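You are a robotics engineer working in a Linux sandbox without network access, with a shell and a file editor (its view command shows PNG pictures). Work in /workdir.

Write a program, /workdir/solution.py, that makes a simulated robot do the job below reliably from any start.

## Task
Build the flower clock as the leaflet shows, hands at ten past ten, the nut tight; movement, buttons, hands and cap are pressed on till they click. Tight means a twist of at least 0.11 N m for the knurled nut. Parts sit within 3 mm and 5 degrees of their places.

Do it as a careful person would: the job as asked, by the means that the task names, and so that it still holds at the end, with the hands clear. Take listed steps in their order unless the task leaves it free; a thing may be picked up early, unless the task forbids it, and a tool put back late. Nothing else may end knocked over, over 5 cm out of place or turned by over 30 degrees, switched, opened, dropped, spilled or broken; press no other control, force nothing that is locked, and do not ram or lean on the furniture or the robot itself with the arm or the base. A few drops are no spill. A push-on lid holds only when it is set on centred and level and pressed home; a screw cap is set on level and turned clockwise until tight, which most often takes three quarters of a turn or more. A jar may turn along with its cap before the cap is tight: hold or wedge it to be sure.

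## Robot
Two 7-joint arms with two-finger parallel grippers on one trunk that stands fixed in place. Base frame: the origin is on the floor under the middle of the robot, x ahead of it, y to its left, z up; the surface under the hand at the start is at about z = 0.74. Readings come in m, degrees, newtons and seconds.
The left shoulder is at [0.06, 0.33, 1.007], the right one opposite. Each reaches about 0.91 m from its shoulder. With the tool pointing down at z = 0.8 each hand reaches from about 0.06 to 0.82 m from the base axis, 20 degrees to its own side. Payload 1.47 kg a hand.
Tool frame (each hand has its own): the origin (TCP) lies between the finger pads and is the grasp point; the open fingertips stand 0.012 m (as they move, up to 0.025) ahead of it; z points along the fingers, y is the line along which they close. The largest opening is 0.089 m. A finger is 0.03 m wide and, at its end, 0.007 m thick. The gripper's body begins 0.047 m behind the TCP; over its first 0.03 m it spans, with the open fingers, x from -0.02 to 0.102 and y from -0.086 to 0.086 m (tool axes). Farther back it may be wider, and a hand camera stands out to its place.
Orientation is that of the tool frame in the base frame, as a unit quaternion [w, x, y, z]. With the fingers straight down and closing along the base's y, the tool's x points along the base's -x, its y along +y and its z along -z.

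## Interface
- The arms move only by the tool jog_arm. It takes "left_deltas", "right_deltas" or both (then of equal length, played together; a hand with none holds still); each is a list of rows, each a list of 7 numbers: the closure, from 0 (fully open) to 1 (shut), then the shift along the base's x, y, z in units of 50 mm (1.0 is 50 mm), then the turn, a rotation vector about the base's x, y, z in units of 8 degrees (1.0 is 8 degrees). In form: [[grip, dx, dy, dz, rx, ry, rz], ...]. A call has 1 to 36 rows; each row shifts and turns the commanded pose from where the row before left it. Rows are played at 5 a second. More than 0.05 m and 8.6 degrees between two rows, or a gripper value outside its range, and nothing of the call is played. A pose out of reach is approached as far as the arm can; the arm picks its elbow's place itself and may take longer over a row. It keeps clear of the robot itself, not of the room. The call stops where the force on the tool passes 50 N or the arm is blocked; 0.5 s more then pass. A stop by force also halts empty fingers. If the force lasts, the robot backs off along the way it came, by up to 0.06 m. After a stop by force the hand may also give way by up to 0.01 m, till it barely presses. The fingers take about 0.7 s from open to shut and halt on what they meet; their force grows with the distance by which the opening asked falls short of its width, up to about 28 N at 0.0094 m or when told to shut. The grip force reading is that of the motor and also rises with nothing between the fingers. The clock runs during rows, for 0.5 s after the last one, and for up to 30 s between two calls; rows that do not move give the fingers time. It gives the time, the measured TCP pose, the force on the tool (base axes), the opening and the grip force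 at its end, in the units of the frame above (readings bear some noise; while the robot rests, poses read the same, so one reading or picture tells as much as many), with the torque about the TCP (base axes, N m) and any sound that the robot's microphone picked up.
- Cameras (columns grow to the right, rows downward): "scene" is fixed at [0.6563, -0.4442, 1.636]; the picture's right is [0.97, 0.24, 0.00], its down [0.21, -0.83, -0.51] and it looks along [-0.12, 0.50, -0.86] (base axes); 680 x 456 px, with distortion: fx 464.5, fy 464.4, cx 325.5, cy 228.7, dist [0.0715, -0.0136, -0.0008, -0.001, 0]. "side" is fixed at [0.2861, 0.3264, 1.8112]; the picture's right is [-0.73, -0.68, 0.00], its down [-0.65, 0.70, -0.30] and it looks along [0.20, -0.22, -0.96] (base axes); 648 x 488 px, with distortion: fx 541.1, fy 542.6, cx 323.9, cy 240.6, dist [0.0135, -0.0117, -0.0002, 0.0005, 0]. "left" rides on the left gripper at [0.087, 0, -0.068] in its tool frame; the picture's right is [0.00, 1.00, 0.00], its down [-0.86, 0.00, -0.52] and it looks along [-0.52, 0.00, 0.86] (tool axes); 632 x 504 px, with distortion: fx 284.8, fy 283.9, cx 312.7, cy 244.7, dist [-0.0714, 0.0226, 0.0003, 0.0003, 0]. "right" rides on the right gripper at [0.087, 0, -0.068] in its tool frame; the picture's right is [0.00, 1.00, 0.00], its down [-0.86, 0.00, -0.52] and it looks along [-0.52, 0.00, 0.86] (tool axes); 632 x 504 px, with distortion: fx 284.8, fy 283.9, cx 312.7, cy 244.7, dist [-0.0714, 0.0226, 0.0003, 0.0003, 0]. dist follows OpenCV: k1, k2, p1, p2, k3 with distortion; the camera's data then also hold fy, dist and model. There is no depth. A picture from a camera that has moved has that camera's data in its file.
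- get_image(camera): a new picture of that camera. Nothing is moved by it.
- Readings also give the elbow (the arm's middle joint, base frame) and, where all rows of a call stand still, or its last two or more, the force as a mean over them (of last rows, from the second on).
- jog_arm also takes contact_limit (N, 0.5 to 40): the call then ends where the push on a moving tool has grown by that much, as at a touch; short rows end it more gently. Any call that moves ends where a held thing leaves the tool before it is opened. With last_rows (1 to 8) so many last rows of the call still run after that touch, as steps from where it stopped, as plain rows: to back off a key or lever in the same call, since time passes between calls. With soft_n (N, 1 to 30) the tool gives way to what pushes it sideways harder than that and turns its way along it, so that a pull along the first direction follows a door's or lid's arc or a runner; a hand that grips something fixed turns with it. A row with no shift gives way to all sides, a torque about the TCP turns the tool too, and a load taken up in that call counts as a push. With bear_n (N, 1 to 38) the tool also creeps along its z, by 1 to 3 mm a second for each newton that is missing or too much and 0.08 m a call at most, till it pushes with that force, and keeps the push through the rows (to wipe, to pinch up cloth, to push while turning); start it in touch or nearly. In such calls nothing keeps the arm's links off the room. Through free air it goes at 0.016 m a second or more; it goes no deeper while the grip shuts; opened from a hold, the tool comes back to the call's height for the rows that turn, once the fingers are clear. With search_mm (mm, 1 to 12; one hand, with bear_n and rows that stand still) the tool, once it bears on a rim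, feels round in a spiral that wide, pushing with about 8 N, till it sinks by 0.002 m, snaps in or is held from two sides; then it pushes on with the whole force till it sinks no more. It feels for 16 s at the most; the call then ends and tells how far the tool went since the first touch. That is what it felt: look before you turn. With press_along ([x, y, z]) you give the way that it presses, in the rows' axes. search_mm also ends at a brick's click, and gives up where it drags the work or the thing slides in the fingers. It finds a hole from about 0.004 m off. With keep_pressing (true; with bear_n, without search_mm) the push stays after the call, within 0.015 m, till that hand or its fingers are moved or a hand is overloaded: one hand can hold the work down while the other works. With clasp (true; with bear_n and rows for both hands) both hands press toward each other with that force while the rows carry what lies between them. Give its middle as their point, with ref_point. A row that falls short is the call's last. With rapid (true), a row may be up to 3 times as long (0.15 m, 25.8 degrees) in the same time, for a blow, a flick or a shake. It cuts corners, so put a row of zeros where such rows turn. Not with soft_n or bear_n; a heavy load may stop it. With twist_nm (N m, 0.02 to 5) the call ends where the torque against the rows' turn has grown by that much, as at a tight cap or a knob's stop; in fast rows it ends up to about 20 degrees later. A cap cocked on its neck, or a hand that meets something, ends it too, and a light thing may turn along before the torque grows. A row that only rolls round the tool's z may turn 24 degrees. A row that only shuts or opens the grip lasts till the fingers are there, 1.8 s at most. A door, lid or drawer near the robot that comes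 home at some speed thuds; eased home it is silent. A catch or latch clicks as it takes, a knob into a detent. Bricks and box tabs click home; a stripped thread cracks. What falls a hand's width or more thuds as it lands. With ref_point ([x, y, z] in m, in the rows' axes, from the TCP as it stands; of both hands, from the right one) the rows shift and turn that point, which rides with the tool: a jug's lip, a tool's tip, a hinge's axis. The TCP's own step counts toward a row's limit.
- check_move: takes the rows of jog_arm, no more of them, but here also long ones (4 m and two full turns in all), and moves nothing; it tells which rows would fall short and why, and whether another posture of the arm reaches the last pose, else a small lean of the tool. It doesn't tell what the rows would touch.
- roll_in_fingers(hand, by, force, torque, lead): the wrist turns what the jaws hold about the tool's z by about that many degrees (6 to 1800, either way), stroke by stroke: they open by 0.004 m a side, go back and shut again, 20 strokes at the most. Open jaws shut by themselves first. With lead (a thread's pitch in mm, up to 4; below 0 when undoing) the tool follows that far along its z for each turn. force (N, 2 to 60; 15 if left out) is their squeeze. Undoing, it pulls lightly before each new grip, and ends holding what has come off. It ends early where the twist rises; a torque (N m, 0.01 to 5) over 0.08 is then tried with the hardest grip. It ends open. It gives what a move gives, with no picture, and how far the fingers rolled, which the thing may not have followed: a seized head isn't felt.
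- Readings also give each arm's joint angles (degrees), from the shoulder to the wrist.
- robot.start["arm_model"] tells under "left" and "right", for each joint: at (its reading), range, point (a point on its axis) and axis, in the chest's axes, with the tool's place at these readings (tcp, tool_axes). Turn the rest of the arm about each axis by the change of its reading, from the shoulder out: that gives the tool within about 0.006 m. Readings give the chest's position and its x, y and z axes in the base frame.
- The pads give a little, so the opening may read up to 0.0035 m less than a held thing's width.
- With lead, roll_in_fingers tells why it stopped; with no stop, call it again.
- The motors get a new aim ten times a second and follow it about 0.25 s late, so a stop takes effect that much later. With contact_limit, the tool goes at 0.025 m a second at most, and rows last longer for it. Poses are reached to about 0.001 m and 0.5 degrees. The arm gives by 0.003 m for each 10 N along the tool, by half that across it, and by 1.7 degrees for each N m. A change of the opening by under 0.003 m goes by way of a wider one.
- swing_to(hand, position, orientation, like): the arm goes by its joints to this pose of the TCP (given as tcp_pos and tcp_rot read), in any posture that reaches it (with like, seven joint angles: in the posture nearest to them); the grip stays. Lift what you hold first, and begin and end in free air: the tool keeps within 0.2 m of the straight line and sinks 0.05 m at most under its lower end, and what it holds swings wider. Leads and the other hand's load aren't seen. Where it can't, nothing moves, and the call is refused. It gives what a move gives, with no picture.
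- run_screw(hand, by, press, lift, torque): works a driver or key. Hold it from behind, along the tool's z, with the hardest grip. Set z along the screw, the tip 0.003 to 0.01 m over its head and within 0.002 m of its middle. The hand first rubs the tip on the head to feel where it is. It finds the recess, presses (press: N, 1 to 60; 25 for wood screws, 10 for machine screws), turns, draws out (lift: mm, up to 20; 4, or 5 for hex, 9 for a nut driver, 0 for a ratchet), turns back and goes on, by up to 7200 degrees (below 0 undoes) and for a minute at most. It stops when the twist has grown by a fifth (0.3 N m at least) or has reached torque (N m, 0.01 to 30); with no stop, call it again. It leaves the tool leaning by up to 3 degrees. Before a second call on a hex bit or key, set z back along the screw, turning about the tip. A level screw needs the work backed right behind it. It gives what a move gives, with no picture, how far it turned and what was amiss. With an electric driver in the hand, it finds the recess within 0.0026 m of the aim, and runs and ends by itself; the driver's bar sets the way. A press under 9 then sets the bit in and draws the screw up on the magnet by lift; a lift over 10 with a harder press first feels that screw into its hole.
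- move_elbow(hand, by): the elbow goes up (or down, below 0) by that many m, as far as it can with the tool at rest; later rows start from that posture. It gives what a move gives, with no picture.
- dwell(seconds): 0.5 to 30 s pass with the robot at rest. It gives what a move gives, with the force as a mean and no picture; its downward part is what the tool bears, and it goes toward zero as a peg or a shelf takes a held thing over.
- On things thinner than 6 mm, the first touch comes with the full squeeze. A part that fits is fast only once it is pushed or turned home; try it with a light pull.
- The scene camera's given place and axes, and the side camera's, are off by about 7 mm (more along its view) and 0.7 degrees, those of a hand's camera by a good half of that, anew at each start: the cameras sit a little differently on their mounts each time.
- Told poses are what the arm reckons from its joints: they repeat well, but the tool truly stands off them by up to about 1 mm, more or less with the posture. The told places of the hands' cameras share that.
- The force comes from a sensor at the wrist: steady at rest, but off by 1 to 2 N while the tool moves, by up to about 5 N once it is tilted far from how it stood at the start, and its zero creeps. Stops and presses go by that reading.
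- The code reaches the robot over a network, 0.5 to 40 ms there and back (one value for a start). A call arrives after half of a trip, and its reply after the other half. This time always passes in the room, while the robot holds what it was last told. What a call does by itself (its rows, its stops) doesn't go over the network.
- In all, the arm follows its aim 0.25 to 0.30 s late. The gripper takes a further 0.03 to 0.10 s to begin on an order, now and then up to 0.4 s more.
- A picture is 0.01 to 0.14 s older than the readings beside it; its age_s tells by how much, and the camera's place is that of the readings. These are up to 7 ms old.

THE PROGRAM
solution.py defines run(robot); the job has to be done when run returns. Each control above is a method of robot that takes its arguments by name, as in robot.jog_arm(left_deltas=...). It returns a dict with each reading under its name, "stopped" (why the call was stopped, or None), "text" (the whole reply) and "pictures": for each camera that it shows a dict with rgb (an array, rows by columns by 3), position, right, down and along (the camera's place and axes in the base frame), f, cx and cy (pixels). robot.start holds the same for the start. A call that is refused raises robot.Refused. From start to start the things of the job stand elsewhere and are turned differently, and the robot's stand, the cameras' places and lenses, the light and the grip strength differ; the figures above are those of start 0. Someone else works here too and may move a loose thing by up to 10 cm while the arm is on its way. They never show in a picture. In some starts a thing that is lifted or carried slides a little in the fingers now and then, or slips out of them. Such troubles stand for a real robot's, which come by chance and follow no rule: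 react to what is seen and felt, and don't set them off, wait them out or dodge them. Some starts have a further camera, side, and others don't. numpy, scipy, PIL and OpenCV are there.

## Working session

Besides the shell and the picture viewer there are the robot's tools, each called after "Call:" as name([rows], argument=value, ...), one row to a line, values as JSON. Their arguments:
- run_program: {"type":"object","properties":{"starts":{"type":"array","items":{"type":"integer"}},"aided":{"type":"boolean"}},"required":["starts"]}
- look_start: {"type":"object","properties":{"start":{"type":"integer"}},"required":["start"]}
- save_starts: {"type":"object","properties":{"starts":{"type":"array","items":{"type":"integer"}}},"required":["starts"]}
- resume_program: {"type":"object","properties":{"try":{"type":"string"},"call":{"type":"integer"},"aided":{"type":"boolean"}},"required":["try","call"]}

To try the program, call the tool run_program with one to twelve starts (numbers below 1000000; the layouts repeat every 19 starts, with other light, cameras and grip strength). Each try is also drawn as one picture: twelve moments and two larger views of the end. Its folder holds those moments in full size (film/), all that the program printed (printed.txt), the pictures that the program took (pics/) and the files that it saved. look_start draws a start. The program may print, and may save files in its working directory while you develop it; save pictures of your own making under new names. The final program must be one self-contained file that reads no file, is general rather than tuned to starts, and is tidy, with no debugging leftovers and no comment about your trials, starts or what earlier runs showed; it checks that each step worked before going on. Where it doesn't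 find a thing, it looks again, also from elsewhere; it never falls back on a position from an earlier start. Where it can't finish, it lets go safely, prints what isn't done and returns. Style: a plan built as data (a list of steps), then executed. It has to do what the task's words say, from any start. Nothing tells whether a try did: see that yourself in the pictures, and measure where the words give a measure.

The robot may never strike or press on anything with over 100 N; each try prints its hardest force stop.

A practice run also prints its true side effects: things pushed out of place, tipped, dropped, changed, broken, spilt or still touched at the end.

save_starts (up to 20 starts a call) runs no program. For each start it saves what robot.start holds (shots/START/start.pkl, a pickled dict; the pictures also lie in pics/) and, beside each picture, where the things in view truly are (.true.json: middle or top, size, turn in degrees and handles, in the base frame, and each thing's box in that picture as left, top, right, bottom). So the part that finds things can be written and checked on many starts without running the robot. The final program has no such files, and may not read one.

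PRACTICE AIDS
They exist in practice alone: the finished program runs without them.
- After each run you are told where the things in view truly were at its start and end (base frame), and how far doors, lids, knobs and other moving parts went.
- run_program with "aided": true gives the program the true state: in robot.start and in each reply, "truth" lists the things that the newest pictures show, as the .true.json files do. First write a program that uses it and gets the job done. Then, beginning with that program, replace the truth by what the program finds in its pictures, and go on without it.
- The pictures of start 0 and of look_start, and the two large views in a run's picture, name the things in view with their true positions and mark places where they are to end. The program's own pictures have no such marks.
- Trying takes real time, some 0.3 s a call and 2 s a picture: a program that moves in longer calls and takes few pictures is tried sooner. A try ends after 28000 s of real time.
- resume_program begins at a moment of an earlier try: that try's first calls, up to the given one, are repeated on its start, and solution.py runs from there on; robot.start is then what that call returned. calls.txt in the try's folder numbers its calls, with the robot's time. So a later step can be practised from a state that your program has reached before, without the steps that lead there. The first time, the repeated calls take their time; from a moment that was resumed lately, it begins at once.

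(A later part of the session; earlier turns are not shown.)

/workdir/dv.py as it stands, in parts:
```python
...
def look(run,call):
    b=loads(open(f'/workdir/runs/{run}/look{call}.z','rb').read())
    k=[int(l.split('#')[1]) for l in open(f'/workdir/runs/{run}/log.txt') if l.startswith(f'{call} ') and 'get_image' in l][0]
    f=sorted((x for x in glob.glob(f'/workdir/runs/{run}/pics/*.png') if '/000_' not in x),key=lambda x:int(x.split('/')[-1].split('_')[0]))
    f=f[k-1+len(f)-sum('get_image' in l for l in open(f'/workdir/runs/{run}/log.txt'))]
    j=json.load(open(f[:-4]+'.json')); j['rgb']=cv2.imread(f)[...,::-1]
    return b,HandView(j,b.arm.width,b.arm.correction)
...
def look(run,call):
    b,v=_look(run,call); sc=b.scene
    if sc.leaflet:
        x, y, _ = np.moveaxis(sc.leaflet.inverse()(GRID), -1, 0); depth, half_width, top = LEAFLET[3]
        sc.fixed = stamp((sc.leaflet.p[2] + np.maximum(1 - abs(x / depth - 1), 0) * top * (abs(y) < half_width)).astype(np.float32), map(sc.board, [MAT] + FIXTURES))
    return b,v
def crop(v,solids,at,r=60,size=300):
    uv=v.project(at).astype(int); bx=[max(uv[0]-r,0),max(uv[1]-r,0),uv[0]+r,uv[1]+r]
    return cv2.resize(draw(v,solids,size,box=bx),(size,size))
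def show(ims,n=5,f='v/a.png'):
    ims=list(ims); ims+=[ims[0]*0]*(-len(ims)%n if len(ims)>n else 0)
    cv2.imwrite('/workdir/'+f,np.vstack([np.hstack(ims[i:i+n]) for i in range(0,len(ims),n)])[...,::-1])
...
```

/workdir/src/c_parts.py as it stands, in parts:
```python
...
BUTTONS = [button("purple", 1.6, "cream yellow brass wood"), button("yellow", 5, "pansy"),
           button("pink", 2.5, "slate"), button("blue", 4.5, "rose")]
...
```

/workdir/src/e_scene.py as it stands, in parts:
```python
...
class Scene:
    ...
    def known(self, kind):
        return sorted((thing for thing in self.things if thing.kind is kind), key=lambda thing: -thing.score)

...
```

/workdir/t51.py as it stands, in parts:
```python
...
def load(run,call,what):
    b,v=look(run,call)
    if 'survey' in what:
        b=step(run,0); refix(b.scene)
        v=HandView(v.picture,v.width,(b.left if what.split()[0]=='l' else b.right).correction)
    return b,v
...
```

```bash
cd /workdir && X="travel|rest" W=170 ./L 022_start27 "=== step 13" 0 75
```

```text
=== step 13 purple button at 8 after call 327
 plan_grasp: purple button (419.0 -361.5 751.2) y-0.0 t178.0 s0.72: right CARRY (409.5 -370.8 768.3) yaw 45 lean 22 in(-5.9 -0.1 20.8) ground True play 0.006
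 inspect: purple button (419.0 -361.5 751.2) y-0.0 t178.0 s0.72 -> purple button (417.9 -362.5 752.4) y-0.0 t178.9 s0.65
 plan_grasp: purple button (417.9 -362.5 752.4) y-0.0 t178.9 s0.65: right CARRY (426.5 -362.5 768.4) yaw -180 lean 22 in(-2.0 0.0 18.1) ground False play 0.006
331 504s r grasp.move 5r d(-0.3 -0.7 -61.4) -> (428.3 -362.0 781.9) F[0.0,0.0,0.7] w36.0 g0.0 q-7,-4 
332 506s r grasp.feel 8r d(-0.4 -0.4 -13.9) cl2.0 -> (427.1 -363.2 768.4) F[-0.3,0.1,-0.1] w36.0 g0.1 q-7,-4 
333 508s r grasp.close_on 1r d(0.0 0.0 0.0) -> (427.6 -362.9 768.1) F[-0.4,-0.5,1.0] Tz-0.02 w0.0 g22.3 q-7,-4 
334 509s r open_to 1r d(0.0 0.0 0.0) -> (427.7 -363.2 768.9) F[-0.3,-1.3,2.0] Tz-0.03 w7.6 g0.1 q-7,-4 
 see_clock: True (588.6 16.0 782.1) y-0.6 t0.1 [sup 0.91 n1004 b-0.09]
 plan_grasp: purple button (417.9 -362.5 752.4) y-0.0 t178.9 s0.65: right CARRY (408.7 -353.1 768.3) yaw -45 lean 22 in(-6.2 -0.1 19.7) ground True play 0.006
 inspect: purple button (417.9 -362.5 752.4) y-0.0 t178.9 s0.65 -> None
 plan_grasp: purple button (355.6 -382.4 752.7) y0.0 t179.3 s0.61: right CARRY (353.4 -374.2 768.7) yaw -75 lean 22 in(-1.8 0.0 18.0) ground False play 0.006
 inspect: purple button (355.6 -382.4 752.7) y0.0 t179.3 s0.61 -> purple button (355.4 -382.3 752.5) y0.0 t178.0 s0.69
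 plan_grasp: purple button (355.4 -382.3 752.5) y0.0 t178.0 s0.69: right CARRY (353.2 -374.2 768.5) yaw -75 lean 22 in(-1.7 -0.0 18.0) ground False play 0.006
343 526s r grasp.move 5r d(-0.2 -0.0 -62.5) -> (353.8 -374.9 782.0) F[0.1,-0.2,0.4] Tz-0.02 w35.6 g0.1 q21,-64 
344 529s r grasp.feel 8r d(0.8 0.5 -13.8) cl2.0 -> (354.8 -373.8 768.4) F[0.2,-0.2,0.7] Tz-0.03 w35.6 g0.1 q22,-57 STOP8 
345 530s r grasp.shift 2r d(0.0 0.0 1.5) -> (354.4 -373.9 769.8) F[0.0,0.0,0.5] Tz-0.03 w35.6 g0.0 q22,-57 
346 531s r grasp.close_on 1r d(0.0 0.0 0.0) -> (354.4 -373.9 769.8) F[-0.1,0.0,0.5] Tz-0.03 w22.8 g27.8 q22,-57 
349 536s r set_down.move 4r d(-0.5 -0.7 -48.8) -> (510.9 -145.5 793.3) F[-0.3,0.1,-0.1] w22.8 g27.9 q0,-148 
350 538s r set_down.feel 10r d(0.0 0.0 -26.0) cl2.0 -> (510.8 -145.9 774.9) F[-0.3,-0.6,0.6] Tz-0.02 w22.8 g28.1 q1,-150 STOP8 
351 540s r set_down.release.open_to 1r d(0.0 0.0 0.0) -> (510.5 -145.0 774.7) F[-0.1,-0.4,-0.1] w30.4 g0.2 q1,-150 
 plan_grasp: purple button (506.7 -129.7 764.1) y6.6 t100.3 s2.00: right CARRY (505.1 -119.8 785.9) yaw -81 lean 0 in(-10.0 0.0 21.9) ground False play 0.006
 inspect: purple button (506.7 -129.7 764.1) y6.6 t100.3 s2.00 -> purple button (508.3 -127.0 766.8) y-96.3 t149.3 s0.48
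 plan_grasp: purple button (508.3 -127.0 766.8) y-96.3 t149.3 s0.48: right CARRY (507.3 -119.5 785.2) yaw -82 lean 0 in(-7.6 0.0 18.4) ground False play 0.006
357 550s r grasp.move 4r d(-0.3 -0.0 -42.3) -> (508.0 -119.6 799.2) F[-0.3,-0.3,0.1] Tz-0.02 w35.6 g0.0 q-4,-74 
358 552s r grasp.feel 9r d(0.7 -0.2 -14.5) cl2.0 -> (508.9 -119.7 784.0) F[0.1,-0.2,0.3] w35.6 g0.1 q-6,-75 
359 553s r grasp.close_on 1r d(0.0 0.0 0.0) -> (508.9 -119.7 784.0) F[0.0,-0.2,0.1] w23.6 g27.6 q-6,-75 
362 558s r set_down.move 4r d(-0.7 -0.0 -48.3) -> (510.3 -140.7 796.0) F[-0.3,0.2,0.1] Tz-0.02 w23.6 g27.8 q-0,-147 
363 561s r set_down.feel 10r d(0.0 0.0 -26.0) cl2.0 -> (509.9 -141.0 775.2) F[-0.4,-0.3,0.6] w23.6 g27.6 q0,-149 STOP9 
364 562s r set_down.release.open_to 1r d(0.0 0.0 0.0) -> (509.8 -140.9 775.1) F[-0.3,0.2,0.0] w30.4 g0.1 q0,-149 
 plan_grasp: purple button (506.5 -129.3 760.3) y-173.4 t89.3 s2.00: right CARRY (505.6 -124.3 783.1) yaw -80 lean 0 in(-5.1 0.0 22.8) ground False play 0.006
 inspect: purple button (506.5 -129.3 760.3) y-173.4 t89.3 s2.00 -> purple button (506.6 -127.4 752.7) y71.0 t0.0 s0.77
 plan_grasp: purple button (506.6 -127.4 752.7) y71.0 t0.0 s0.77: right grip (506.6 -127.4 780.6) yaw -79 lean 0 in(0.0 0.0 27.9) ground False play 0.006
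368 569s r grasp.move 4r d(-0.1 -0.5 -47.3) -> (507.3 -127.8 793.2) F[-0.1,0.2,-0.2] w35.2 g0.1 q-5,-79 
369 571s r grasp.feel 8r d(0.6 0.1 -13.1) cl2.0 -> (507.7 -127.9 780.4) F[-0.3,-0.1,0.4] w35.2 g0.2 q-5,-79 
370 572s r grasp.close_on 1r d(0.0 0.0 0.0) -> (508.9 -127.7 780.4) F[-0.1,-0.2,0.4] w22.8 g28.6 q-5,-79 
 see_load: True d(0.1 -0.2 0.6) t0.0 y0.0 world (552.5 79.2 816.1) y44.5 t0.5 [1.6,0.62,0.57,0.0]
 see_clock: True (589.1 15.8 781.4) y-0.6 t0.2 [sup 0.84 n749 b0.13]
 gap: 34.6 off (-1.2 0.7 34.6)
373 577s r bring.feel 8r d(1.2 -0.7 -28.4) cl2.0 -> (554.6 76.7 816.3) F[-0.1,0.1,0.2] w22.8 g27.7 q-5,-38 
 see_load: True d(0.1 -0.2 0.6) t0.0 y0.0 world (553.5 77.2 788.1) y44.5 t0.5 [1.4,0.63,0.4,0.0]
 see_clock: True (589.0 15.8 781.7) y-0.6 t0.2 [sup 0.87 n739 b0.07]
375 578s r line_up.move 2r d(0.1 1.2 0.0) -> (555.3 77.9 816.1) F[0.0,0.1,0.1] Tz-0.02 w22.8 g27.5 q-5,-38 
 see_load: True d(1.5 -0.2 0.1) t0.1 y-0.0 world (554.5 80.0 788.5) y44.5 t0.3 [1.4,0.56,0.43,0.0]
 see_clock: True (589.0 15.8 781.6) y-0.6 t0.2 [sup 0.86 n730 b0.05]
377 580s r line_up.move 2r d(-0.9 -1.4 0.0) -> (554.6 76.3 816.2) F[0.0,0.0,0.1] w22.8 g27.7 q-5,-38 
 see_load: True d(1.4 -0.2 0.2) t0.1 y-0.0 world (553.8 78.1 788.4) y44.5 t0.4 [1.4,0.61,0.44,0.0]
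 see_clock: True (589.3 15.8 781.6) y-0.6 t0.2 [sup 0.86 n746 b0.04]
 gap: 6.6 off (-0.1 -0.4 6.6)
379 581s r settles.feel 8r d(0.1 0.4 -11.6) cl4 -> (554.6 77.9 816.1) F[0.1,0.1,0.5] Tz-0.02 w22.8 g27.2 q-5,-37 STOP5 
 gap: 6.5 off (-0.2 1.3 6.5)
380 582s r wiggle.shift 2r d(-0.3 -0.2 -1.6) -> (554.1 77.3 816.0) F[-0.1,0.5,2.8] Tz-0.02 w22.8 g27.9 q-5,-38 
381 589s r wiggle 32r d(-0.0 0.0 0.0) cl5 -> (554.3 77.5 816.0) F[-1.1,-0.3,3.7] w22.8 g28.5 q-5,-37 
 gap: 6.4 off (-0.5 0.9 6.4)
382 590s r settles.feel 7r d(0.0 0.0 -11.4) cl4 -> (554.1 77.4 816.1) F[0.1,-0.1,1.1] w22.8 g28.1 q-5,-37 STOP4 
 gap: 6.5 off (-0.7 0.8 6.5)
383 592s r caught 4r d(0.0 0.0 3.0) -> (553.7 77.0 818.7) F[-0.1,0.2,-0.1] w22.8 g27.7 q-5,-37 
 see_load: True d(1.5 -0.4 0.0) t0.1 y-0.0 world (552.6 79.2 790.5) y44.5 t0.3 [1.5,0.66,0.4,0.0]
 see_clock: True (589.0 15.9 781.3) y-0.6 t0.2 [sup 0.87 n742 b0.06]
 gap: 9.0 off (-1.1 0.6 9.0)
385 594s r settles.feel 10r d(1.1 -0.6 -14.0) cl4 -> (556.0 76.9 816.5) F[-0.1,0.0,0.6] w22.8 g28.2 q-5,-37 STOP6 
 gap: 7.2 off (1.3 0.3 7.2)
386 595s r wiggle.shift 2r d(-0.3 -0.2 -1.6) -> (555.2 76.4 816.1) F[0.1,-0.1,2.7] w22.8 g28.6 q-5,-37 
387 602s r wiggle 32r d(-0.0 -0.0 0.0) cl5 -> (555.1 76.9 816.1) F[-0.9,0.3,3.4] w22.8 g28.0 q-5,-37 
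 gap: 6.8 off (0.4 0.4 6.8)
388 603s r settles.feel 7r d(0.0 0.0 -11.8) cl4 -> (555.1 76.8 816.2) F[-0.2,-0.1,1.0] Tz-0.02 w22.8 g27.9 q-5,-37 STOP4 
 gap: 6.9 off (0.4 0.2 6.9)
389 604s r caught 4r d(0.0 0.0 3.0) -> (554.5 76.2 818.8) F[0.0,0.0,-0.1] Tz-0.02 w22.8 g27.8 q-5,-37 
 see_load: True d(1.5 -0.3 0.1) t0.1 y-0.0 world (553.2 78.3 790.6) y44.5 t0.4 [1.5,0.67,0.43,0.0]
 see_clock: True (588.8 16.0 781.3) y-0.7 t0.2 [sup 0.86 n740 b0.07]
 gap: 9.1 off (-0.3 -0.5 9.1)
391 606s r settles.feel 10r d(0.3 0.5 -14.1) cl4 -> (555.6 76.6 816.4) F[-0.1,0.1,0.5] w22.8 g27.7 q-4,-37 STOP6 
 gap: 6.8 off (1.0 -0.1 6.8)
392 607s r wiggle.shift 2r d(-0.3 -0.2 -1.6) -> (555.3 76.5 816.2) F[0.0,-0.2,2.7] w22.8 g28.0 q-4,-37 
393 614s r wiggle 32r d(-0.0 0.0 0.0) cl5 -> (555.0 77.0 816.3) F[-0.9,0.1,3.0] Tz-0.02 w22.8 g27.5 q-4,-37 
 gap: 6.7 off (0.5 0.4 6.7)
```

```bash
cd /workdir && X="travel|rest" W=170 ./L 022_start18 "=== step 10" 0 48
```

```text
=== step 10 yellow button at 5 after call 310
 plan_grasp: yellow button (779.6 -252.5 740.5) y0.0 t0.0 s0.99: right grip (783.7 -252.5 771.5) yaw -180 lean 12 in(-10.4 0.0 29.5) ground True play 0.006
 inspect: yellow button (779.6 -252.5 740.5) y0.0 t0.0 s0.99 -> yellow button (779.5 -252.5 740.5) y-0.0 t0.0 s0.93
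 plan_grasp: yellow button (779.5 -252.5 740.5) y-0.0 t0.0 s0.93: right grip (783.6 -252.5 771.5) yaw 180 lean 12 in(-10.4 -0.0 29.5) ground True play 0.006
314 486s r grasp.move 4r d(0.3 -0.2 -59.5) -> (782.6 -251.2 784.4) F[-0.7,-0.7,0.1] w35.7 g0.1 q2,9 
315 488s r grasp.feel 8r d(-0.3 -0.6 -13.5) cl2.0 -> (783.2 -252.1 771.2) F[-0.6,-0.7,0.3] Tz0.02 w35.7 g0.1 q2,9 
316 489s r grasp.close_on 1r d(0.0 0.0 0.0) -> (782.8 -252.1 771.1) F[-0.6,-0.7,0.3] w23.6 g28.4 q2,9 
 see_load: True d(1.8 0.0 -0.9) t0.4 y0.0 world (538.5 -24.8 819.0) y-12.7 t0.4 [4.3,0.58,0.68,0.0]
 see_clock: True (598.7 13.4 782.7) y2.1 t0.1 [sup 0.91 n1164 b-0.11]
 gap: 36.3 off (0.7 0.1 36.3)
319 495s r bring.feel 9r d(-0.7 -0.1 -30.1) cl2.0 -> (539.8 -25.4 818.0) F[-0.8,-0.6,0.2] Tz0.02 w23.6 g27.7 q0,60 
 see_load: True d(1.6 0.1 -0.5) t0.2 y0.0 world (537.6 -25.5 788.1) y-12.7 t0.1 [3.8,0.61,0.74,0.0]
 see_clock: True (598.5 13.6 782.6) y2.2 t0.1 [sup 0.85 n1154 b-0.17]
 gap: 5.6 off (0.1 -0.8 5.6)
321 498s r settles.feel 8r d(-0.1 0.8 -10.6) cl4 -> (539.5 -24.2 813.6) F[-0.4,-0.7,0.8] Tz0.03 w23.6 g27.9 q0,60 STOP7 
 gap: 1.2 off (-0.1 0.4 1.2)
322 499s r press.feel 5r d(-1.4 -0.9 -7.5) cl5.0 -> (539.4 -24.2 813.5) F[-1.1,-0.5,1.6] w23.6 g27.9 q0,60 STOP3 
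323 500s r press.feel 8r d(-2.4 -1.5 -13.0) cl10.0 -> (539.4 -24.2 813.4) F[-0.8,-0.6,1.7] w23.6 g28.0 q0,60 STOP6 
324 501s r press.wiggle.shift 2r d(-0.3 -0.2 -1.6) -> (539.5 -24.2 813.3) F[-1.9,-1.3,4.1] Tz-0.02 w23.6 g28.3 q0,60 
325 508s r press.wiggle 32r d(-0.0 0.0 0.0) cl5 -> (539.6 -24.2 813.3) F[-1.5,-1.0,4.3] Tz-0.02 w23.6 g28.2 q0,60 
326 510s r press.feel 11r d(-3.4 -2.2 -18.5) cl15.0 -> (539.5 -24.1 813.2) F[-1.0,-0.7,2.8] w23.6 g27.8 q-0,61 STOP6 
327 511s r press.wiggle.shift 2r d(-0.3 -0.2 -1.6) -> (539.8 -24.1 813.3) F[-1.9,-1.6,4.6] Tz-0.03 w23.6 g28.0 q0,60 
328 518s r press.wiggle 32r d(-0.0 -0.0 0.0) cl5 -> (539.4 -24.3 813.2) F[-1.5,-0.9,4.9] Tz-0.03 w23.6 g27.7 q0,61 
329 520s r press.feel 11r d(-3.4 -2.2 -18.5) cl15.0 -> (539.5 -24.3 813.3) F[-1.0,-0.6,3.7] w23.6 g28.1 q-0,61 STOP7 
330 521s r press.caught.ease.shift 2r d(0.3 0.2 1.8) -> (539.7 -24.7 813.8) F[0.4,-0.7,0.0] w23.6 g28.3 q0,60 
331 522s r press.caught 4r d(0.0 0.0 3.0) -> (539.7 -24.4 817.0) F[-0.7,-0.4,0.0] w23.6 g27.8 q0,60 
332 524s r caught 4r d(0.0 0.0 3.0) -> (539.8 -24.4 819.8) F[-0.5,-0.4,0.1] w23.6 g28.6 q0,60 
335 528s r set_down.move 4r d(0.5 -0.2 -47.8) -> (500.2 -96.9 800.3) F[-0.5,-0.4,0.4] w23.6 g28.3 q-3,65 
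336 530s r set_down.feel 10r d(0.0 0.0 -26.0) cl2.0 -> (500.7 -96.1 780.0) F[-0.6,-0.2,0.5] w23.6 g27.9 q-3,66 STOP9 
337 531s r set_down.release.open_to 1r d(0.0 0.0 0.0) -> (500.6 -96.1 779.9) F[-0.6,-0.2,0.0] w31.2 g0.0 q-3,66 
338 532s r open_to 1r d(0.0 0.0 0.0) -> (500.6 -96.1 779.9) F[-0.5,-0.5,0.2] Tz0.02 w39.1 g0.1 q-3,66 
 see_clock: True (598.1 14.4 782.6) y2.3 t0.1 [sup 0.94 n861 b-0.11]
 plan_grasp: yellow button (497.8 -95.7 749.5) y-0.0 t0.0 s1.00: right grip (497.8 -95.7 777.4) yaw -45 lean 0 in(0.0 0.0 27.9) ground False play 0.006
 inspect: yellow button (497.8 -95.7 749.5) y-0.0 t0.0 s1.00 -> yellow button (498.5 -95.6 749.5) y0.0 t0.0 s0.97
 plan_grasp: yellow button (498.5 -95.6 749.5) y0.0 t0.0 s0.97: right grip (498.5 -95.6 777.4) yaw -45 lean 0 in(0.0 0.0 27.9) ground False play 0.006
345 546s r grasp.move 4r d(-0.2 0.1 -50.6) -> (497.5 -94.8 790.9) F[-0.3,-0.3,0.1] w36.1 g0.1 q25,-97 
346 548s r grasp.feel 9r d(-0.0 -0.3 -14.1) cl2.0 -> (497.9 -94.9 776.0) F[-0.4,-0.3,0.2] w36.1 g0.0 q24,-96 
347 550s r grasp.close_on 1r d(0.0 0.0 0.0) -> (497.9 -94.9 776.0) F[-0.6,-0.3,0.1] w23.9 g28.1 q24,-96 
 see_load: True d(-0.3 -0.0 -0.5) t0.4 y0.0 world (537.4 -24.7 817.7) y2.2 t0.6 [1.4,0.87,0.7,0.0]
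 see_clock: True (598.7 14.0 782.4) y2.4 t0.1 [sup 0.90 n839 b-0.03]
 gap: 35.4 off (-0.5 -0.2 35.4)
350 554s r bring.feel 8r d(0.5 0.2 -29.2) cl2.0 -> (536.2 -23.7 815.0) F[-0.3,-0.3,0.3] w23.9 g27.6 q25,-93 
 see_load: True d(-1.1 -0.2 0.7) t0.2 y0.0 world (538.1 -25.1 787.5) y2.2 t0.3 [1.8,0.75,0.7,0.0]
 see_clock: True (598.8 14.1 782.4) y2.3 t0.1 [sup 0.86 n830 b-0.06]
 gap: 5.2 off (0.2 -0.6 5.2)
352 557s r settles.feel 8r d(-0.2 0.6 -10.2) cl4 -> (536.8 -23.9 808.1) F[0.2,-0.5,0.6] w23.9 g28.4 q25,-93 STOP8 ap
353 558s r release.open_to 1r d(0.0 0.0 0.0) -> (536.8 -23.8 808.1) F[-0.3,-0.3,0.3] w31.2 g0.1 q25,-93 
 see_clock: True (598.7 14.2 782.4) y2.3 t0.2 [sup 0.90 n898 b-0.04]
 seen_at: yellow button (537.2 -23.6 783.5) y2.3 t0.2 s0.93 miss (-0.7 0.6 1.2) y0.0 t0.0 [sup 0.93 n107 b0.17]
```

```bash
cd /workdir && X="travel|rest|wiggle|gap|see_clock" W=170 ./L 022_start27 "^393 " 0 36; grep get_image runs/022_start27/log.txt | awk '$1>352 && $1<420' | cut -c1-70 | head -20
```

```text
353 r take.inspect.look_from.look get_image #80
355 r take.inspect.look_from.look get_image #81
361 r take.set_down.look get_image #82
366 r take.inspect.look_from.look get_image #83
372 r bring.line_up.look get_image #84
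374 r lower.line_up.look get_image #85
376 r lower.line_up.look get_image #86
378 r lower.line_up.look get_image #87
384 r lower.line_up.look get_image #88
390 r lower.line_up.look get_image #89
396 r lower.line_up.look get_image #90
405 r let_go.set_down.look get_image #91
412 r find_clock.look_from.look get_image #92
414 r take.inspect.look_from.look get_image #93
```

```bash
cd /workdir && X="travel|rest|gap|see_clock" W=170 ./L 022_start27 "^40[0-9] " 0 30; cat > t61.py <<'E'
from dv import *
import pickle
run='022_start27'
ims=[]
for c in (353,355,366,372,378,414):
    b,v=look(run,c)
    T=pickle.load(open(f'runs/{run}/truth{c}.pk','rb'))
    t=[t for t in T if 'purple' in t['name']]
    print(c,[(x['name'],x['centre'],x['tilt']) for x in t if x['centre'][1]<0.09 and abs(x['centre'][0]-.52)<.05])
    at=v.tool(b.arm.load.pose.p) if b.arm.load else np.array([.507,-.128,.755]) if c<400 else b.scene.known(BUTTONS[0])[0].middle
    ims.append(crop(v,[],at,50,300))
show(ims,3)
E
python t61.py
```

```text
400 628s r settles.feel 7r d(0.0 0.0 -11.4) cl4 -> (554.5 77.6 816.2) F[-0.3,-0.2,1.4] w22.8 g28.4 q-4,-37 STOP3 
401 628s r caught.ease.shift 2r d(0.1 0.1 0.7) -> (554.7 76.6 816.3) F[-0.2,0.3,0.5] w22.8 g28.1 q-4,-37 
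402 630s r caught 4r d(0.0 0.0 3.0) -> (554.5 76.8 819.4) F[0.0,0.0,-0.1] Tz-0.02 w22.8 g27.5 q-4,-37 
403 631s r caught 4r d(0.0 0.0 3.0) -> (554.3 76.5 822.2) F[-0.1,0.1,-0.2] w22.8 g28.4 q-4,-37 
406 635s r set_down.move 4r d(-0.2 0.2 -48.7) -> (506.9 -126.1 796.9) F[-0.1,0.1,-0.1] Tz-0.02 w22.8 g27.6 q-5,-57 
407 638s r set_down.feel 10r d(0.0 0.0 -26.0) cl2.0 -> (507.6 -125.6 780.4) F[0.0,0.1,0.2] Tz-0.02 w22.8 g27.4 q-5,-57 STOP7 
408 638s r set_down.release.open_to 1r d(0.0 0.0 0.0) -> (507.5 -125.6 780.4) F[-0.2,0.0,0.0] Tz-0.02 w30.8 g0.1 q-5,-57 
409 639s r open_to 1r d(0.0 0.0 0.0) -> (507.5 -125.6 780.4) F[-0.1,0.1,-0.1] Tz-0.02 w38.8 g0.0 q-5,-57 
 plan_grasp: purple button (505.2 -127.3 749.0) y-0.0 t0.0 s0.97: right grip (505.2 -127.3 776.8) yaw -45 lean 0 in(0.0 -0.0 27.9) ground False play 0.006
 inspect: purple button (505.2 -127.3 749.0) y-0.0 t0.0 s0.97 -> purple button (505.9 -127.0 749.0) y-0.0 t0.0 s0.77
 plan_grasp: purple button (505.9 -127.0 749.0) y-0.0 t0.0 s0.77: right grip (505.9 -127.0 776.9) yaw -45 lean 0 in(0.0 0.0 27.9) ground False play 0.006
416 650s r grasp.move 4r d(-0.3 -0.4 -50.5) -> (507.3 -127.8 790.8) F[-0.2,0.1,0.2] w35.6 g0.2 q3,-109 
417 652s r grasp.feel 9r d(-0.1 0.3 -14.3) cl2.0 -> (507.2 -127.8 776.0) F[-0.2,0.1,0.1] w35.6 g0.0 q3,-109 
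418 653s r grasp.close_on 1r d(0.0 0.0 0.0) -> (507.2 -127.8 776.2) F[-0.3,0.2,0.4] w23.6 g27.7 q3,-109 
 see_load: True d(-0.8 0.0 0.5) t0.2 y0.0 world (553.0 79.1 816.4) y-90.5 t0.3 [0.6,0.72,0.73,0.0]
421 660s r bring.feel 8r d(1.1 0.1 -28.5) cl2.0 -> (555.5 79.3 815.4) F[-0.4,0.0,0.0] Tz-0.02 w23.6 g28.0 q-6,-8 
 see_load: True d(-0.4 -0.1 -0.0) t0.1 y0.0 world (553.9 79.4 788.8) y-90.4 t0.2 [1.0,0.74,0.67,0.0]
423 662s r settles.feel 8r d(-0.2 -0.6 -11.8) cl4 -> (555.1 78.6 808.5) F[-0.2,-0.3,0.3] w23.6 g27.5 q-6,-8 STOP8 ap
424 663s r release.open_to 1r d(0.0 0.0 0.0) -> (555.1 78.5 808.4) F[-0.3,0.0,0.0] w30.8 g0.0 q-6,-8 
 seen_at: purple button (553.9 79.0 781.1) y-0.8 t0.2 s0.72 miss (-0.2 -0.3 -0.6) y0.0 t0.0 [sup 0.72 n98 b-0.24]
=== step 14 yellow button at 9 after call 426
 plan_grasp: yellow button (436.7 -296.4 745.1) y-167.5 t32.3 s0.80: right CARRY (424.7 -296.4 770.3) yaw 180 lean 24 in(0.7 0.0 27.8) ground False play 0.006
 inspect: yellow button (436.7 -296.4 745.1) y-167.5 t32.3 s0.80 -> yellow button (437.3 -294.3 746.0) y167.1 t34.9 s0.90
 plan_grasp: yellow button (437.3 -294.3 746.0) y167.1 t34.9 s0.90: right CARRY (425.1 -293.9 771.0) yaw 178 lean 24 in(1.0 0.0 27.8) ground False play 0.006
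432 673s r grasp.move 4r d(0.0 -0.2 -59.7) a1 -> (426.3 -294.5 784.2) F[0.2,-0.3,0.1] w36.0 g0.1 q-7,109 
433 675s r grasp.feel 8r d(-0.1 0.3 -13.6) cl2.0 -> (426.6 -294.4 770.7) F[0.1,0.0,0.0] w36.0 g0.1 q0,126 
434 676s r grasp.close_on 1r d(0.0 0.0 0.0) -> (426.5 -294.4 770.7) F[0.1,-0.1,0.2] w23.6 g28.0 q0,126 
437 681s r set_down.move 4r d(0.7 -0.2 -47.9) -> (512.6 -124.9 795.5) F[0.0,0.0,0.2] Tz-0.02 w23.6 g27.8 q-20,12 
438 683s r set_down.feel 10r d(0.0 0.0 -26.0) cl2.0 -> (512.7 -124.6 776.8) F[-0.3,-0.2,0.3] w23.6 g27.8 q-19,11 STOP8 
439 684s r set_down.release.open_to 1r d(0.0 0.0 0.0) -> (512.7 -124.5 776.7) F[-0.2,0.0,-0.2] w30.4 g0.1 q-19,11 
 plan_grasp: yellow button (506.5 -124.4 749.9) y170.6 t0.0 s2.00: right grip (506.5 -124.4 777.8) yaw -174 lean 0 in(0.0 0.0 27.9) ground False play 0.006
353 [('purple flower button', [0.554, -0.047, 0.786], 0), ('purple flower button', [0.509, -0.124, 0.761], 96)]
355 [('purple flower button', [0.554, -0.047, 0.786], 0), ('purple flower button', [0.509, -0.124, 0.761], 96)]
366 [('purple flower button', [0.554, -0.047, 0.786], 0), ('purple flower button', [0.509, -0.13, 0.754], 0)]
372 [('purple flower button', [0.554, -0.047, 0.786], 0), ('purple flower button', [0.553, 0.077, 0.819], 1)]
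378 [('purple flower button', [0.554, -0.047, 0.786], 0), ('purple flower button', [0.554, 0.074, 0.79], 1)]
414 [('purple flower button', [0.554, -0.046, 0.786], 0), ('purple flower button', [0.507, -0.128, 0.754], 0)]
```

View /workdir/v/a.png

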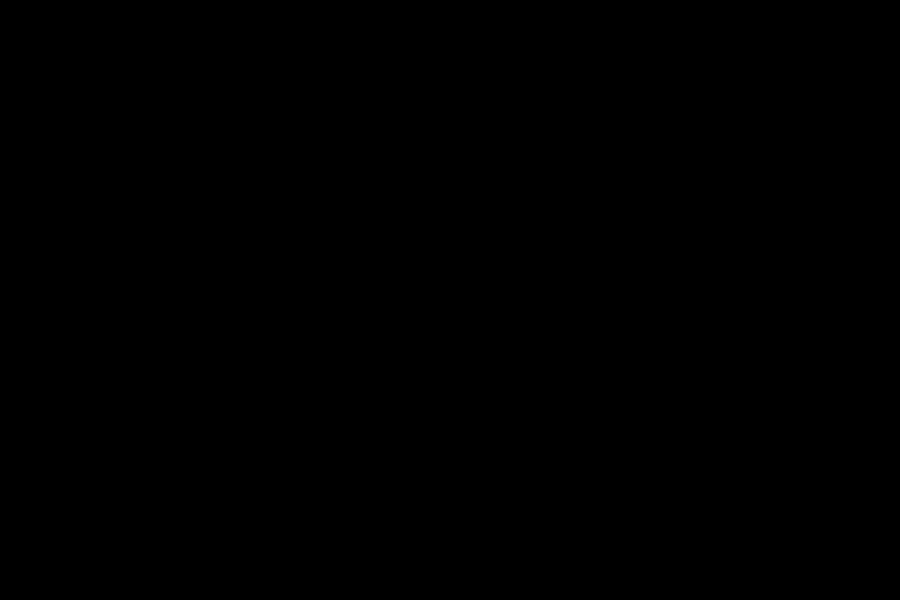

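```bash
cd /workdir && grep -E "slipped|slid" runs/0{19,20,21,22}*/printed.txt | sed 's/runs\///; s/\/printed.txt//' | sort | uniq -c; grep -n "def draw" -A14 lab.py; sed -n 1,200p fake.py | head -120
```

```text
      1 019_start2:dial: the part slipped out of the fingers
      1 019_start3:yellow button at 1: the part slipped out of the fingers
      1 019_start5:movement: the part slipped out of the fingers
      1 020_start4:first the part slipped out of the fingers
      1 021_start16:yellow button at 5: the yellow button has slid in the fingers
      1 021_start6:purple button at 4: the part slipped out of the fingers
      1 021_start6:purple button at 8: the part slipped out of the fingers
      1 021_start8:movement: the movement has slid in the fingers
      1 022_start18:purple button at 8: the part slipped out of the fingers
      1 022_start18:rubber washer: the rubber washer has slid in the fingers
      1 022_start21:minute hand: the part slipped out of the fingers
      1 022_start21:nut: the part slipped out of the fingers
      1 022_start26:purple button at 8: the part slipped out of the fingers
      1 022_start27:cap: the cap has slid in the fingers
      1 022_start28:rubber washer: the part slipped out of the fingers
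      3 022_start28:rubber washer: the rubber washer has slid in the fingers
16:def draw(v,solids,size=500,pad=10,behind=(),box=None):
17-    P,uv,n=v.outline(solids,behind)
18-    if len(uv)==0: return np.zeros((50,50,3),np.uint8)
19-    lo=np.maximum(uv.min(0)-pad,0).astype(int); hi=np.minimum(uv.max(0)+pad,v.rgb.shape[1::-1]).astype(int)
20-    if box is not None: lo,hi=np.array(box[:2]),np.array(box[2:])
21-    k=size/max(hi-lo)
22-    im=cv2.resize(v.rgb[lo[1]:hi[1],lo[0]:hi[0]],None,fx=k,fy=k,interpolation=cv2.INTER_CUBIC)
23-    if im.mean()<90: im=(255*(im/255.)**.6).astype(np.uint8)
24-    for p in uv: cv2.circle(im,tuple(((p-lo+.5)*k-.5).round().astype(int).tolist()),1 if k>3 else 0,(255,0,0),-1)
25-    return im
26-def ortho(v,pose,z,half,res,c=(0,0)):
27-    n=int(2*half/res); g=(np.arange(n)-(n-1)/2)*res
28-    X=c[0]-g[:,None]+0*g[None]; Y=c[1]-g[None]+0*g[:,None]
29-    return sample(v.rgb,v.project(pose(np.dstack([X,Y,np.full_like(X,z)]))),cv2.INTER_CUBIC)
30-def grid(im,half,res,step=.01,c=(0,0)):
"""crude offline stand-in for the robot, to exercise the program's logic: python fake.py start [slip=p] [shove=p] [until=n]"""
import sys,os,glob,json,pickle,subprocess
A=dict(x.split('=') for x in sys.argv[2:]); S=int(sys.argv[1]); out=f'/tmp/fake{S}'; subprocess.run(f'rm -rf {out}; mkdir -p {out}; python /workdir/build.py out={out}/s.py until={A.get("until",99)} >/dev/null',shell=True); os.chdir(out)
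exec(compile(open('s.py').read(),out+'/s.py','exec'))
rng=np.random.default_rng(S+int(A.get('seed',0)))
def truth(s):
    T={}
    for f in glob.glob(f'/workdir/shots/{s}/pics/*.true.json'):
        for t in json.load(open(f))['things']: T[(t['name'],tuple(t['centre']))]=t
    return list(T.values())
def rgb(n):
    c=COLOURS[n.split()[0]]; h=(c[0]+c[1])/2%360; s=(c[2]+min(c[3],.8))/2; v=(c[4]+min(c[5],1.1))/2
    return cv2.cvtColor(np.float32([[[h,s,v]]]),cv2.COLOR_HSV2RGB)[0,0]*255
class Refused(Exception): pass
class Fake:
    Refused=Refused
    def __init__(s):
        st=pickle.load(open(f'/workdir/shots/{S}/start.pkl','rb')); s.cam=st['pictures']; s.t=0
        T=truth(S); d=np.array([t for t in T if 'dial' in t['name']][0]['centre']); c=np.r_[d[:2]-[.01,.3],.749]
        s.board=Pose(c+[.01,0,0]); s.leaflet=Pose(s.board((.21,0,-.009))); s.case=Thing(CASE,Pose(c)); K={k.name:k for k in _ALLK}
        s.things=[s.case,Thing(DIAL,Pose.level(s.board(DIAL_STAND.p),35)),Thing(HOUR_HAND,Pose.level(c+[.07,-.275,.008],-90)),Thing(MINUTE_HAND,Pose.level(c+[.121,-.275,.008],-90))]
        for t in T:
            n=t['name'].replace('flower ','').replace('clock ','').replace('knurled ','')
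            if n not in K or n in('dial','case','hour hand','minute hand'): continue
            k=K[n]; p=np.array(t['centre'])
            if k is MOVEMENT: s.things.append(Thing(k,Pose.level((*(p-heading(t['yaw']+90)*.006)[:2],t['foot_top_z'][0]),t['yaw']+90))); continue
            R=turn(UP*t['yaw'])@turn((0,t.get('tilt',0),0))
            if 20<t.get('tilt',0)<60:
                q=s.board.inverse()(p); o=azimuth((np.sign(q[0]),0) if abs(q[0])-.16>abs(q[1])-.42 else (0,np.sign(q[1]))); R=turn(UP*o)@turn((0,t['tilt'],0))
            if t.get('tilt',0)==0: p[2]=t['foot_top_z'][0]+k.height/2
            s.things.append(Thing(k,Pose(p-R[:,2]*k.height/2,R)))
        for k,n,p in [(b,3,None) for b in BUTTONS]+[(CAP,1,None),(NUT,1,0)]:
            while sum(t.kind is k for t in s.things)<n:
                q=s.board(np.r_[rng.uniform(-.13,.1),rng.uniform(-.38,-.1),0])
                if all(flat(t.pose.p-q)>t.kind.radius+.04 for t in s.things): s.things.append(Thing(k,Pose(q))); print('added',k.name)
        s.fixed=stamp(np.full(GRID.shape[:2],.74,np.float32),map(s.board,[MAT]+FIXTURES)); s.fast=set(); s.thread=4.5*MM; s.a={}
        for h in('left','right'):
            w,x,y,z=st[h+'_tcp_rot']; P=Pose(st[h+'_tcp_pos'],Rotation.from_quat([x,y,z,w]).as_matrix())
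            s.a[h]=dict(cmd=P,pose=P,w=OPEN,g=0,held=None,q=st[h+'_joint angles'][6],F=0,T=0,side=1 if h=='left' else -1)
        s.start=s.reply()
    def reply(s,stopped=None,heard=None):
        r=dict(time=s.t,stopped=stopped)
        if heard: r['heard']=heard
        for h,a in s.a.items():
            x,y,z,w=Rotation.from_matrix(a['pose'].R).as_quat()
            r.update({h+'_tcp_pos':list(a['pose'].p+[.001,-.0007,0]),h+'_tcp_rot':[w,x,y,z],h+'_gripper_width':a['w'],h+'_grasp_force':a['g'],h+'_wrist_force':[0,0,round(float(a['F']),1)],h+'_ft_torque':[0,0,round(a['T'],2)],h+'_joint angles':[0]*6+[a['q']],h+'_elbow':[.06,.33*a['side'],1.3]})
        return r
    def seat(s,t):
        for st in _plan():
            if st.kind is t.kind:
                P=s.case.pose*Pose(UP*(0 if st.kind in(MOVEMENT,RUBBER_WASHER,DIAL) else .032))*st.seat
                if flat(P.p-t.pose.p)<.012: return st,P
        return None,None
    def ground(s,t,pts):
        H=stamp(s.fixed,[x for o in s.things if o is not t and o.kind.radius>.02 and flat(o.pose.p-pts[0])<.2 for x in o.body if np.ptp(x[:,0])>.01]); return (H[cells(pts)]-pts[:,2]).max()
    def pen(s,a,P):
        tips=P(box((-12,12),(a['w']*500+1,-a['w']*500-1),(tip_reach(a['w'])*1000,)))
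        pen=s.ground(a['held'] and a['held'][0],tips)-.002*(a['w']>.05) if tips[:,2].min()<.785 else -1
        if a['held']:
            t,rel=a['held']; t.pose=P*rel; st,Q=s.seat(t)
            if st:
                z=Q.p[2]+(st.entry if flat(Q.p-t.pose.p)>.001 and t.pose.p[2]>Q.p[2]+st.entry-.004 and not a.get('in') else s.thread if t.kind is NUT else 0)
                a['in']=t.pose.p[2]<Q.p[2]+st.entry-.0005 and (z<Q.p[2]+st.entry or t.kind is NUT and flat(Q.p-t.pose.p)<.001 or a.get('in')); pen=max(pen,z-t.pose.p[2])
            elif t.pose.p[2]<.8: pen=max(pen,s.ground(t,np.vstack(t.body)))
        return pen
    def drop(s,a):
        t=a['held'][0]; a['held']=None; a['in']=False; st,Q=s.seat(t)
        if st and flat(Q.p-t.pose.p)<.003: t.pose=Pose.level(Q.p+UP*(s.thread if t.kind is NUT else 0),t.pose.yaw); return
        if t.pose.tilt<50: t.pose=t.pose.levelled()
        elif t.pose.tilt<130: t.pose=Pose(t.pose.p,turn(UP*azimuth(t.pose.R[:,2]))@turn((0,90,0)))
        t.pose=t.pose.shifted(UP*s.ground(t,np.vstack(t.body)))
    def jog_arm(s,left_deltas=None,right_deltas=None,contact_limit=None,twist_nm=None,**k):
        h='left' if left_deltas else 'right'; a=s.a[h]; rows=np.array(left_deltas or right_deltas); F0,T0=a['F'],a['T']; heard=[]; sh=np.array([.06,.33*a['side'],1.007])
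        assert len(rows)<=36 and 0<=rows[:,0].min() and rows[:,0].max()<=1
        for r in rows:
            assert np.linalg.norm(r[1:4])<=1.0001 and np.linalg.norm(r[4:])*8<=(24 if not r[1:6].any() or np.linalg.norm(r[4:6])<.01 else 8.6),r
            w=(1-r[0])*OPEN; s.t+=max(.2,np.linalg.norm(r[1:4])*2*bool(contact_limit))
            if a['held'] and w>a['w']+.001: s.drop(a)
            if not a['held']:
                w0=a['w']; a['w'],a['g']=w,.2
                for t in s.things:
                    for g in(t.kind.grip,t.kind.carry):
                        if g and w<g.width<w0 and not a['held'] and any(np.all(abs(q)<(.014,(w0-g.width)/2,.03)) and q[2]<tip_reach(g.width)+.003 for q in (a['pose'].inverse()(t.pose(p)) for p,_ in g.sites)):
                            rel=a['pose'].inverse()*t.pose
                            if t.kind is not DIAL and t not in s.fast: rel.p[1]=0
                            a['held']=(t,rel); a['w'],a['g']=g.width-.0005,5 if g.gentle else 25
            elif rng.random()<float(A.get('slip',0)) and a['pose'].p[2]>.83: print('  FAKE slip',a['held'][0].kind.name); s.drop(a); a['w'],a['g']=w,.2
            n=int(max(1,np.linalg.norm(r[1:4])*50/(.7 if contact_limit else 50),abs(r[6])*8/3*bool(twist_nm)))
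            for _ in range(n):
                old=a['cmd']; a['cmd']=P=old.nudged(np.r_[r[1:4]*.05,r[4:]*8]/n); wr=lambda P:P.p-.247*P.R[:,2]-sh
                dy=wrap(tool_yaw(P)-tool_yaw(old)); a['q']+=a['side']*(dy-wrap(azimuth(wr(P))-azimuth(wr(old))))
                if abs(a['q'])>175: print('  FAKE q7',a['q'],where())
                if np.linalg.norm(wr(P))>.73: print('  FAKE reach',round(np.linalg.norm(wr(P)),3),mm(P.p),where())
                t=a['held'] and a['held'][0]
                if t and t.kind is NUT and a['F']>0 and a.get('in'): s.thread+=dy/360*.00075
                a['T']=max(.01,-s.thread/.00075*8*.2) if t and t.kind is NUT and dy<0 else a['T']*(dy==0 and bool(t))
                pen=max(s.pen(a,P),0); was=a['F']; a['F']=pen/GIVE
                a['pose']=Pose((*a['pose'].p[:2],P.p[2]+pen),P.R) if pen and was else P.shifted(UP*pen)
                if t:
                    t.pose=a['pose']*a['held'][1]; st,Q=s.seat(t)
                    if st and a.get('in') and a['F']>4.5 and t not in s.fast and st.force and t.kind is not NUT: s.fast.add(t); heard.append('snap')
                why='contact' if contact_limit and a['F']-F0>contact_limit else 'twist' if twist_nm and a['T']-T0>twist_nm else 'force' if a['F']>50 else None
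                if why:
                    if why!='twist': a['cmd']=a['pose'].shifted(-UP*.0002); a['F']=.4
                    s.t+=.5; return s.reply(why,heard)
        s.t+=.5; return s.reply(None,heard)
    def swing_to(s,hand,position,orientation,like):
        w,x,y,z=orientation; a=s.a[hand]; a['cmd']=a['pose']=P=Pose(position,Rotation.from_quat([x,y,z,w]).as_matrix()); a['q']=like[6]; s.t+=3; return s.reply()
    def get_image(s,camera):
        a=s.a[camera]; C=a['pose']*CAMERA_MOUNT; pic=dict(s.cam[camera],position=C.p,right=C.R[:,0],down=C.R[:,1],along=C.R[:,2]); v=View(pic); im=np.zeros_like(v.rgb); im[:]=(150,140,150)
        if rng.random()<float(A.get('shove',0)):
            t=rng.choice([t for t in s.things if t.kind.radius<.02 and not s.seat(t)[0] and not any(b['held'] and b['held'][0] is t for b in s.a.values())] or [None])
            q=s.board(np.r_[rng.uniform(-.13,.1),rng.uniform(-.38,-.1),0])
            if t and all(flat(o.pose.p-q)>o.kind.radius+.04 for o in s.things): t.pose=Pose(q); print('  FAKE shove',t.kind.name)
        def fill(x,c):
            if ((x-C.p)@C.R[:,2]).min()<.01: x=x[(x-C.p)@C.R[:,2]>.01]
            if len(x)>2: cv2.fillConvexPoly(im,cv2.convexHull(np.round(v.project(x)*16).astype(np.int32)),tuple(map(float,c)),cv2.LINE_AA,4)
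        def big(x,c,n=12):
            lo,hi=x.min(0),x.max(0); X=np.linspace(lo,hi,n+1)
            for i in range(n):
```

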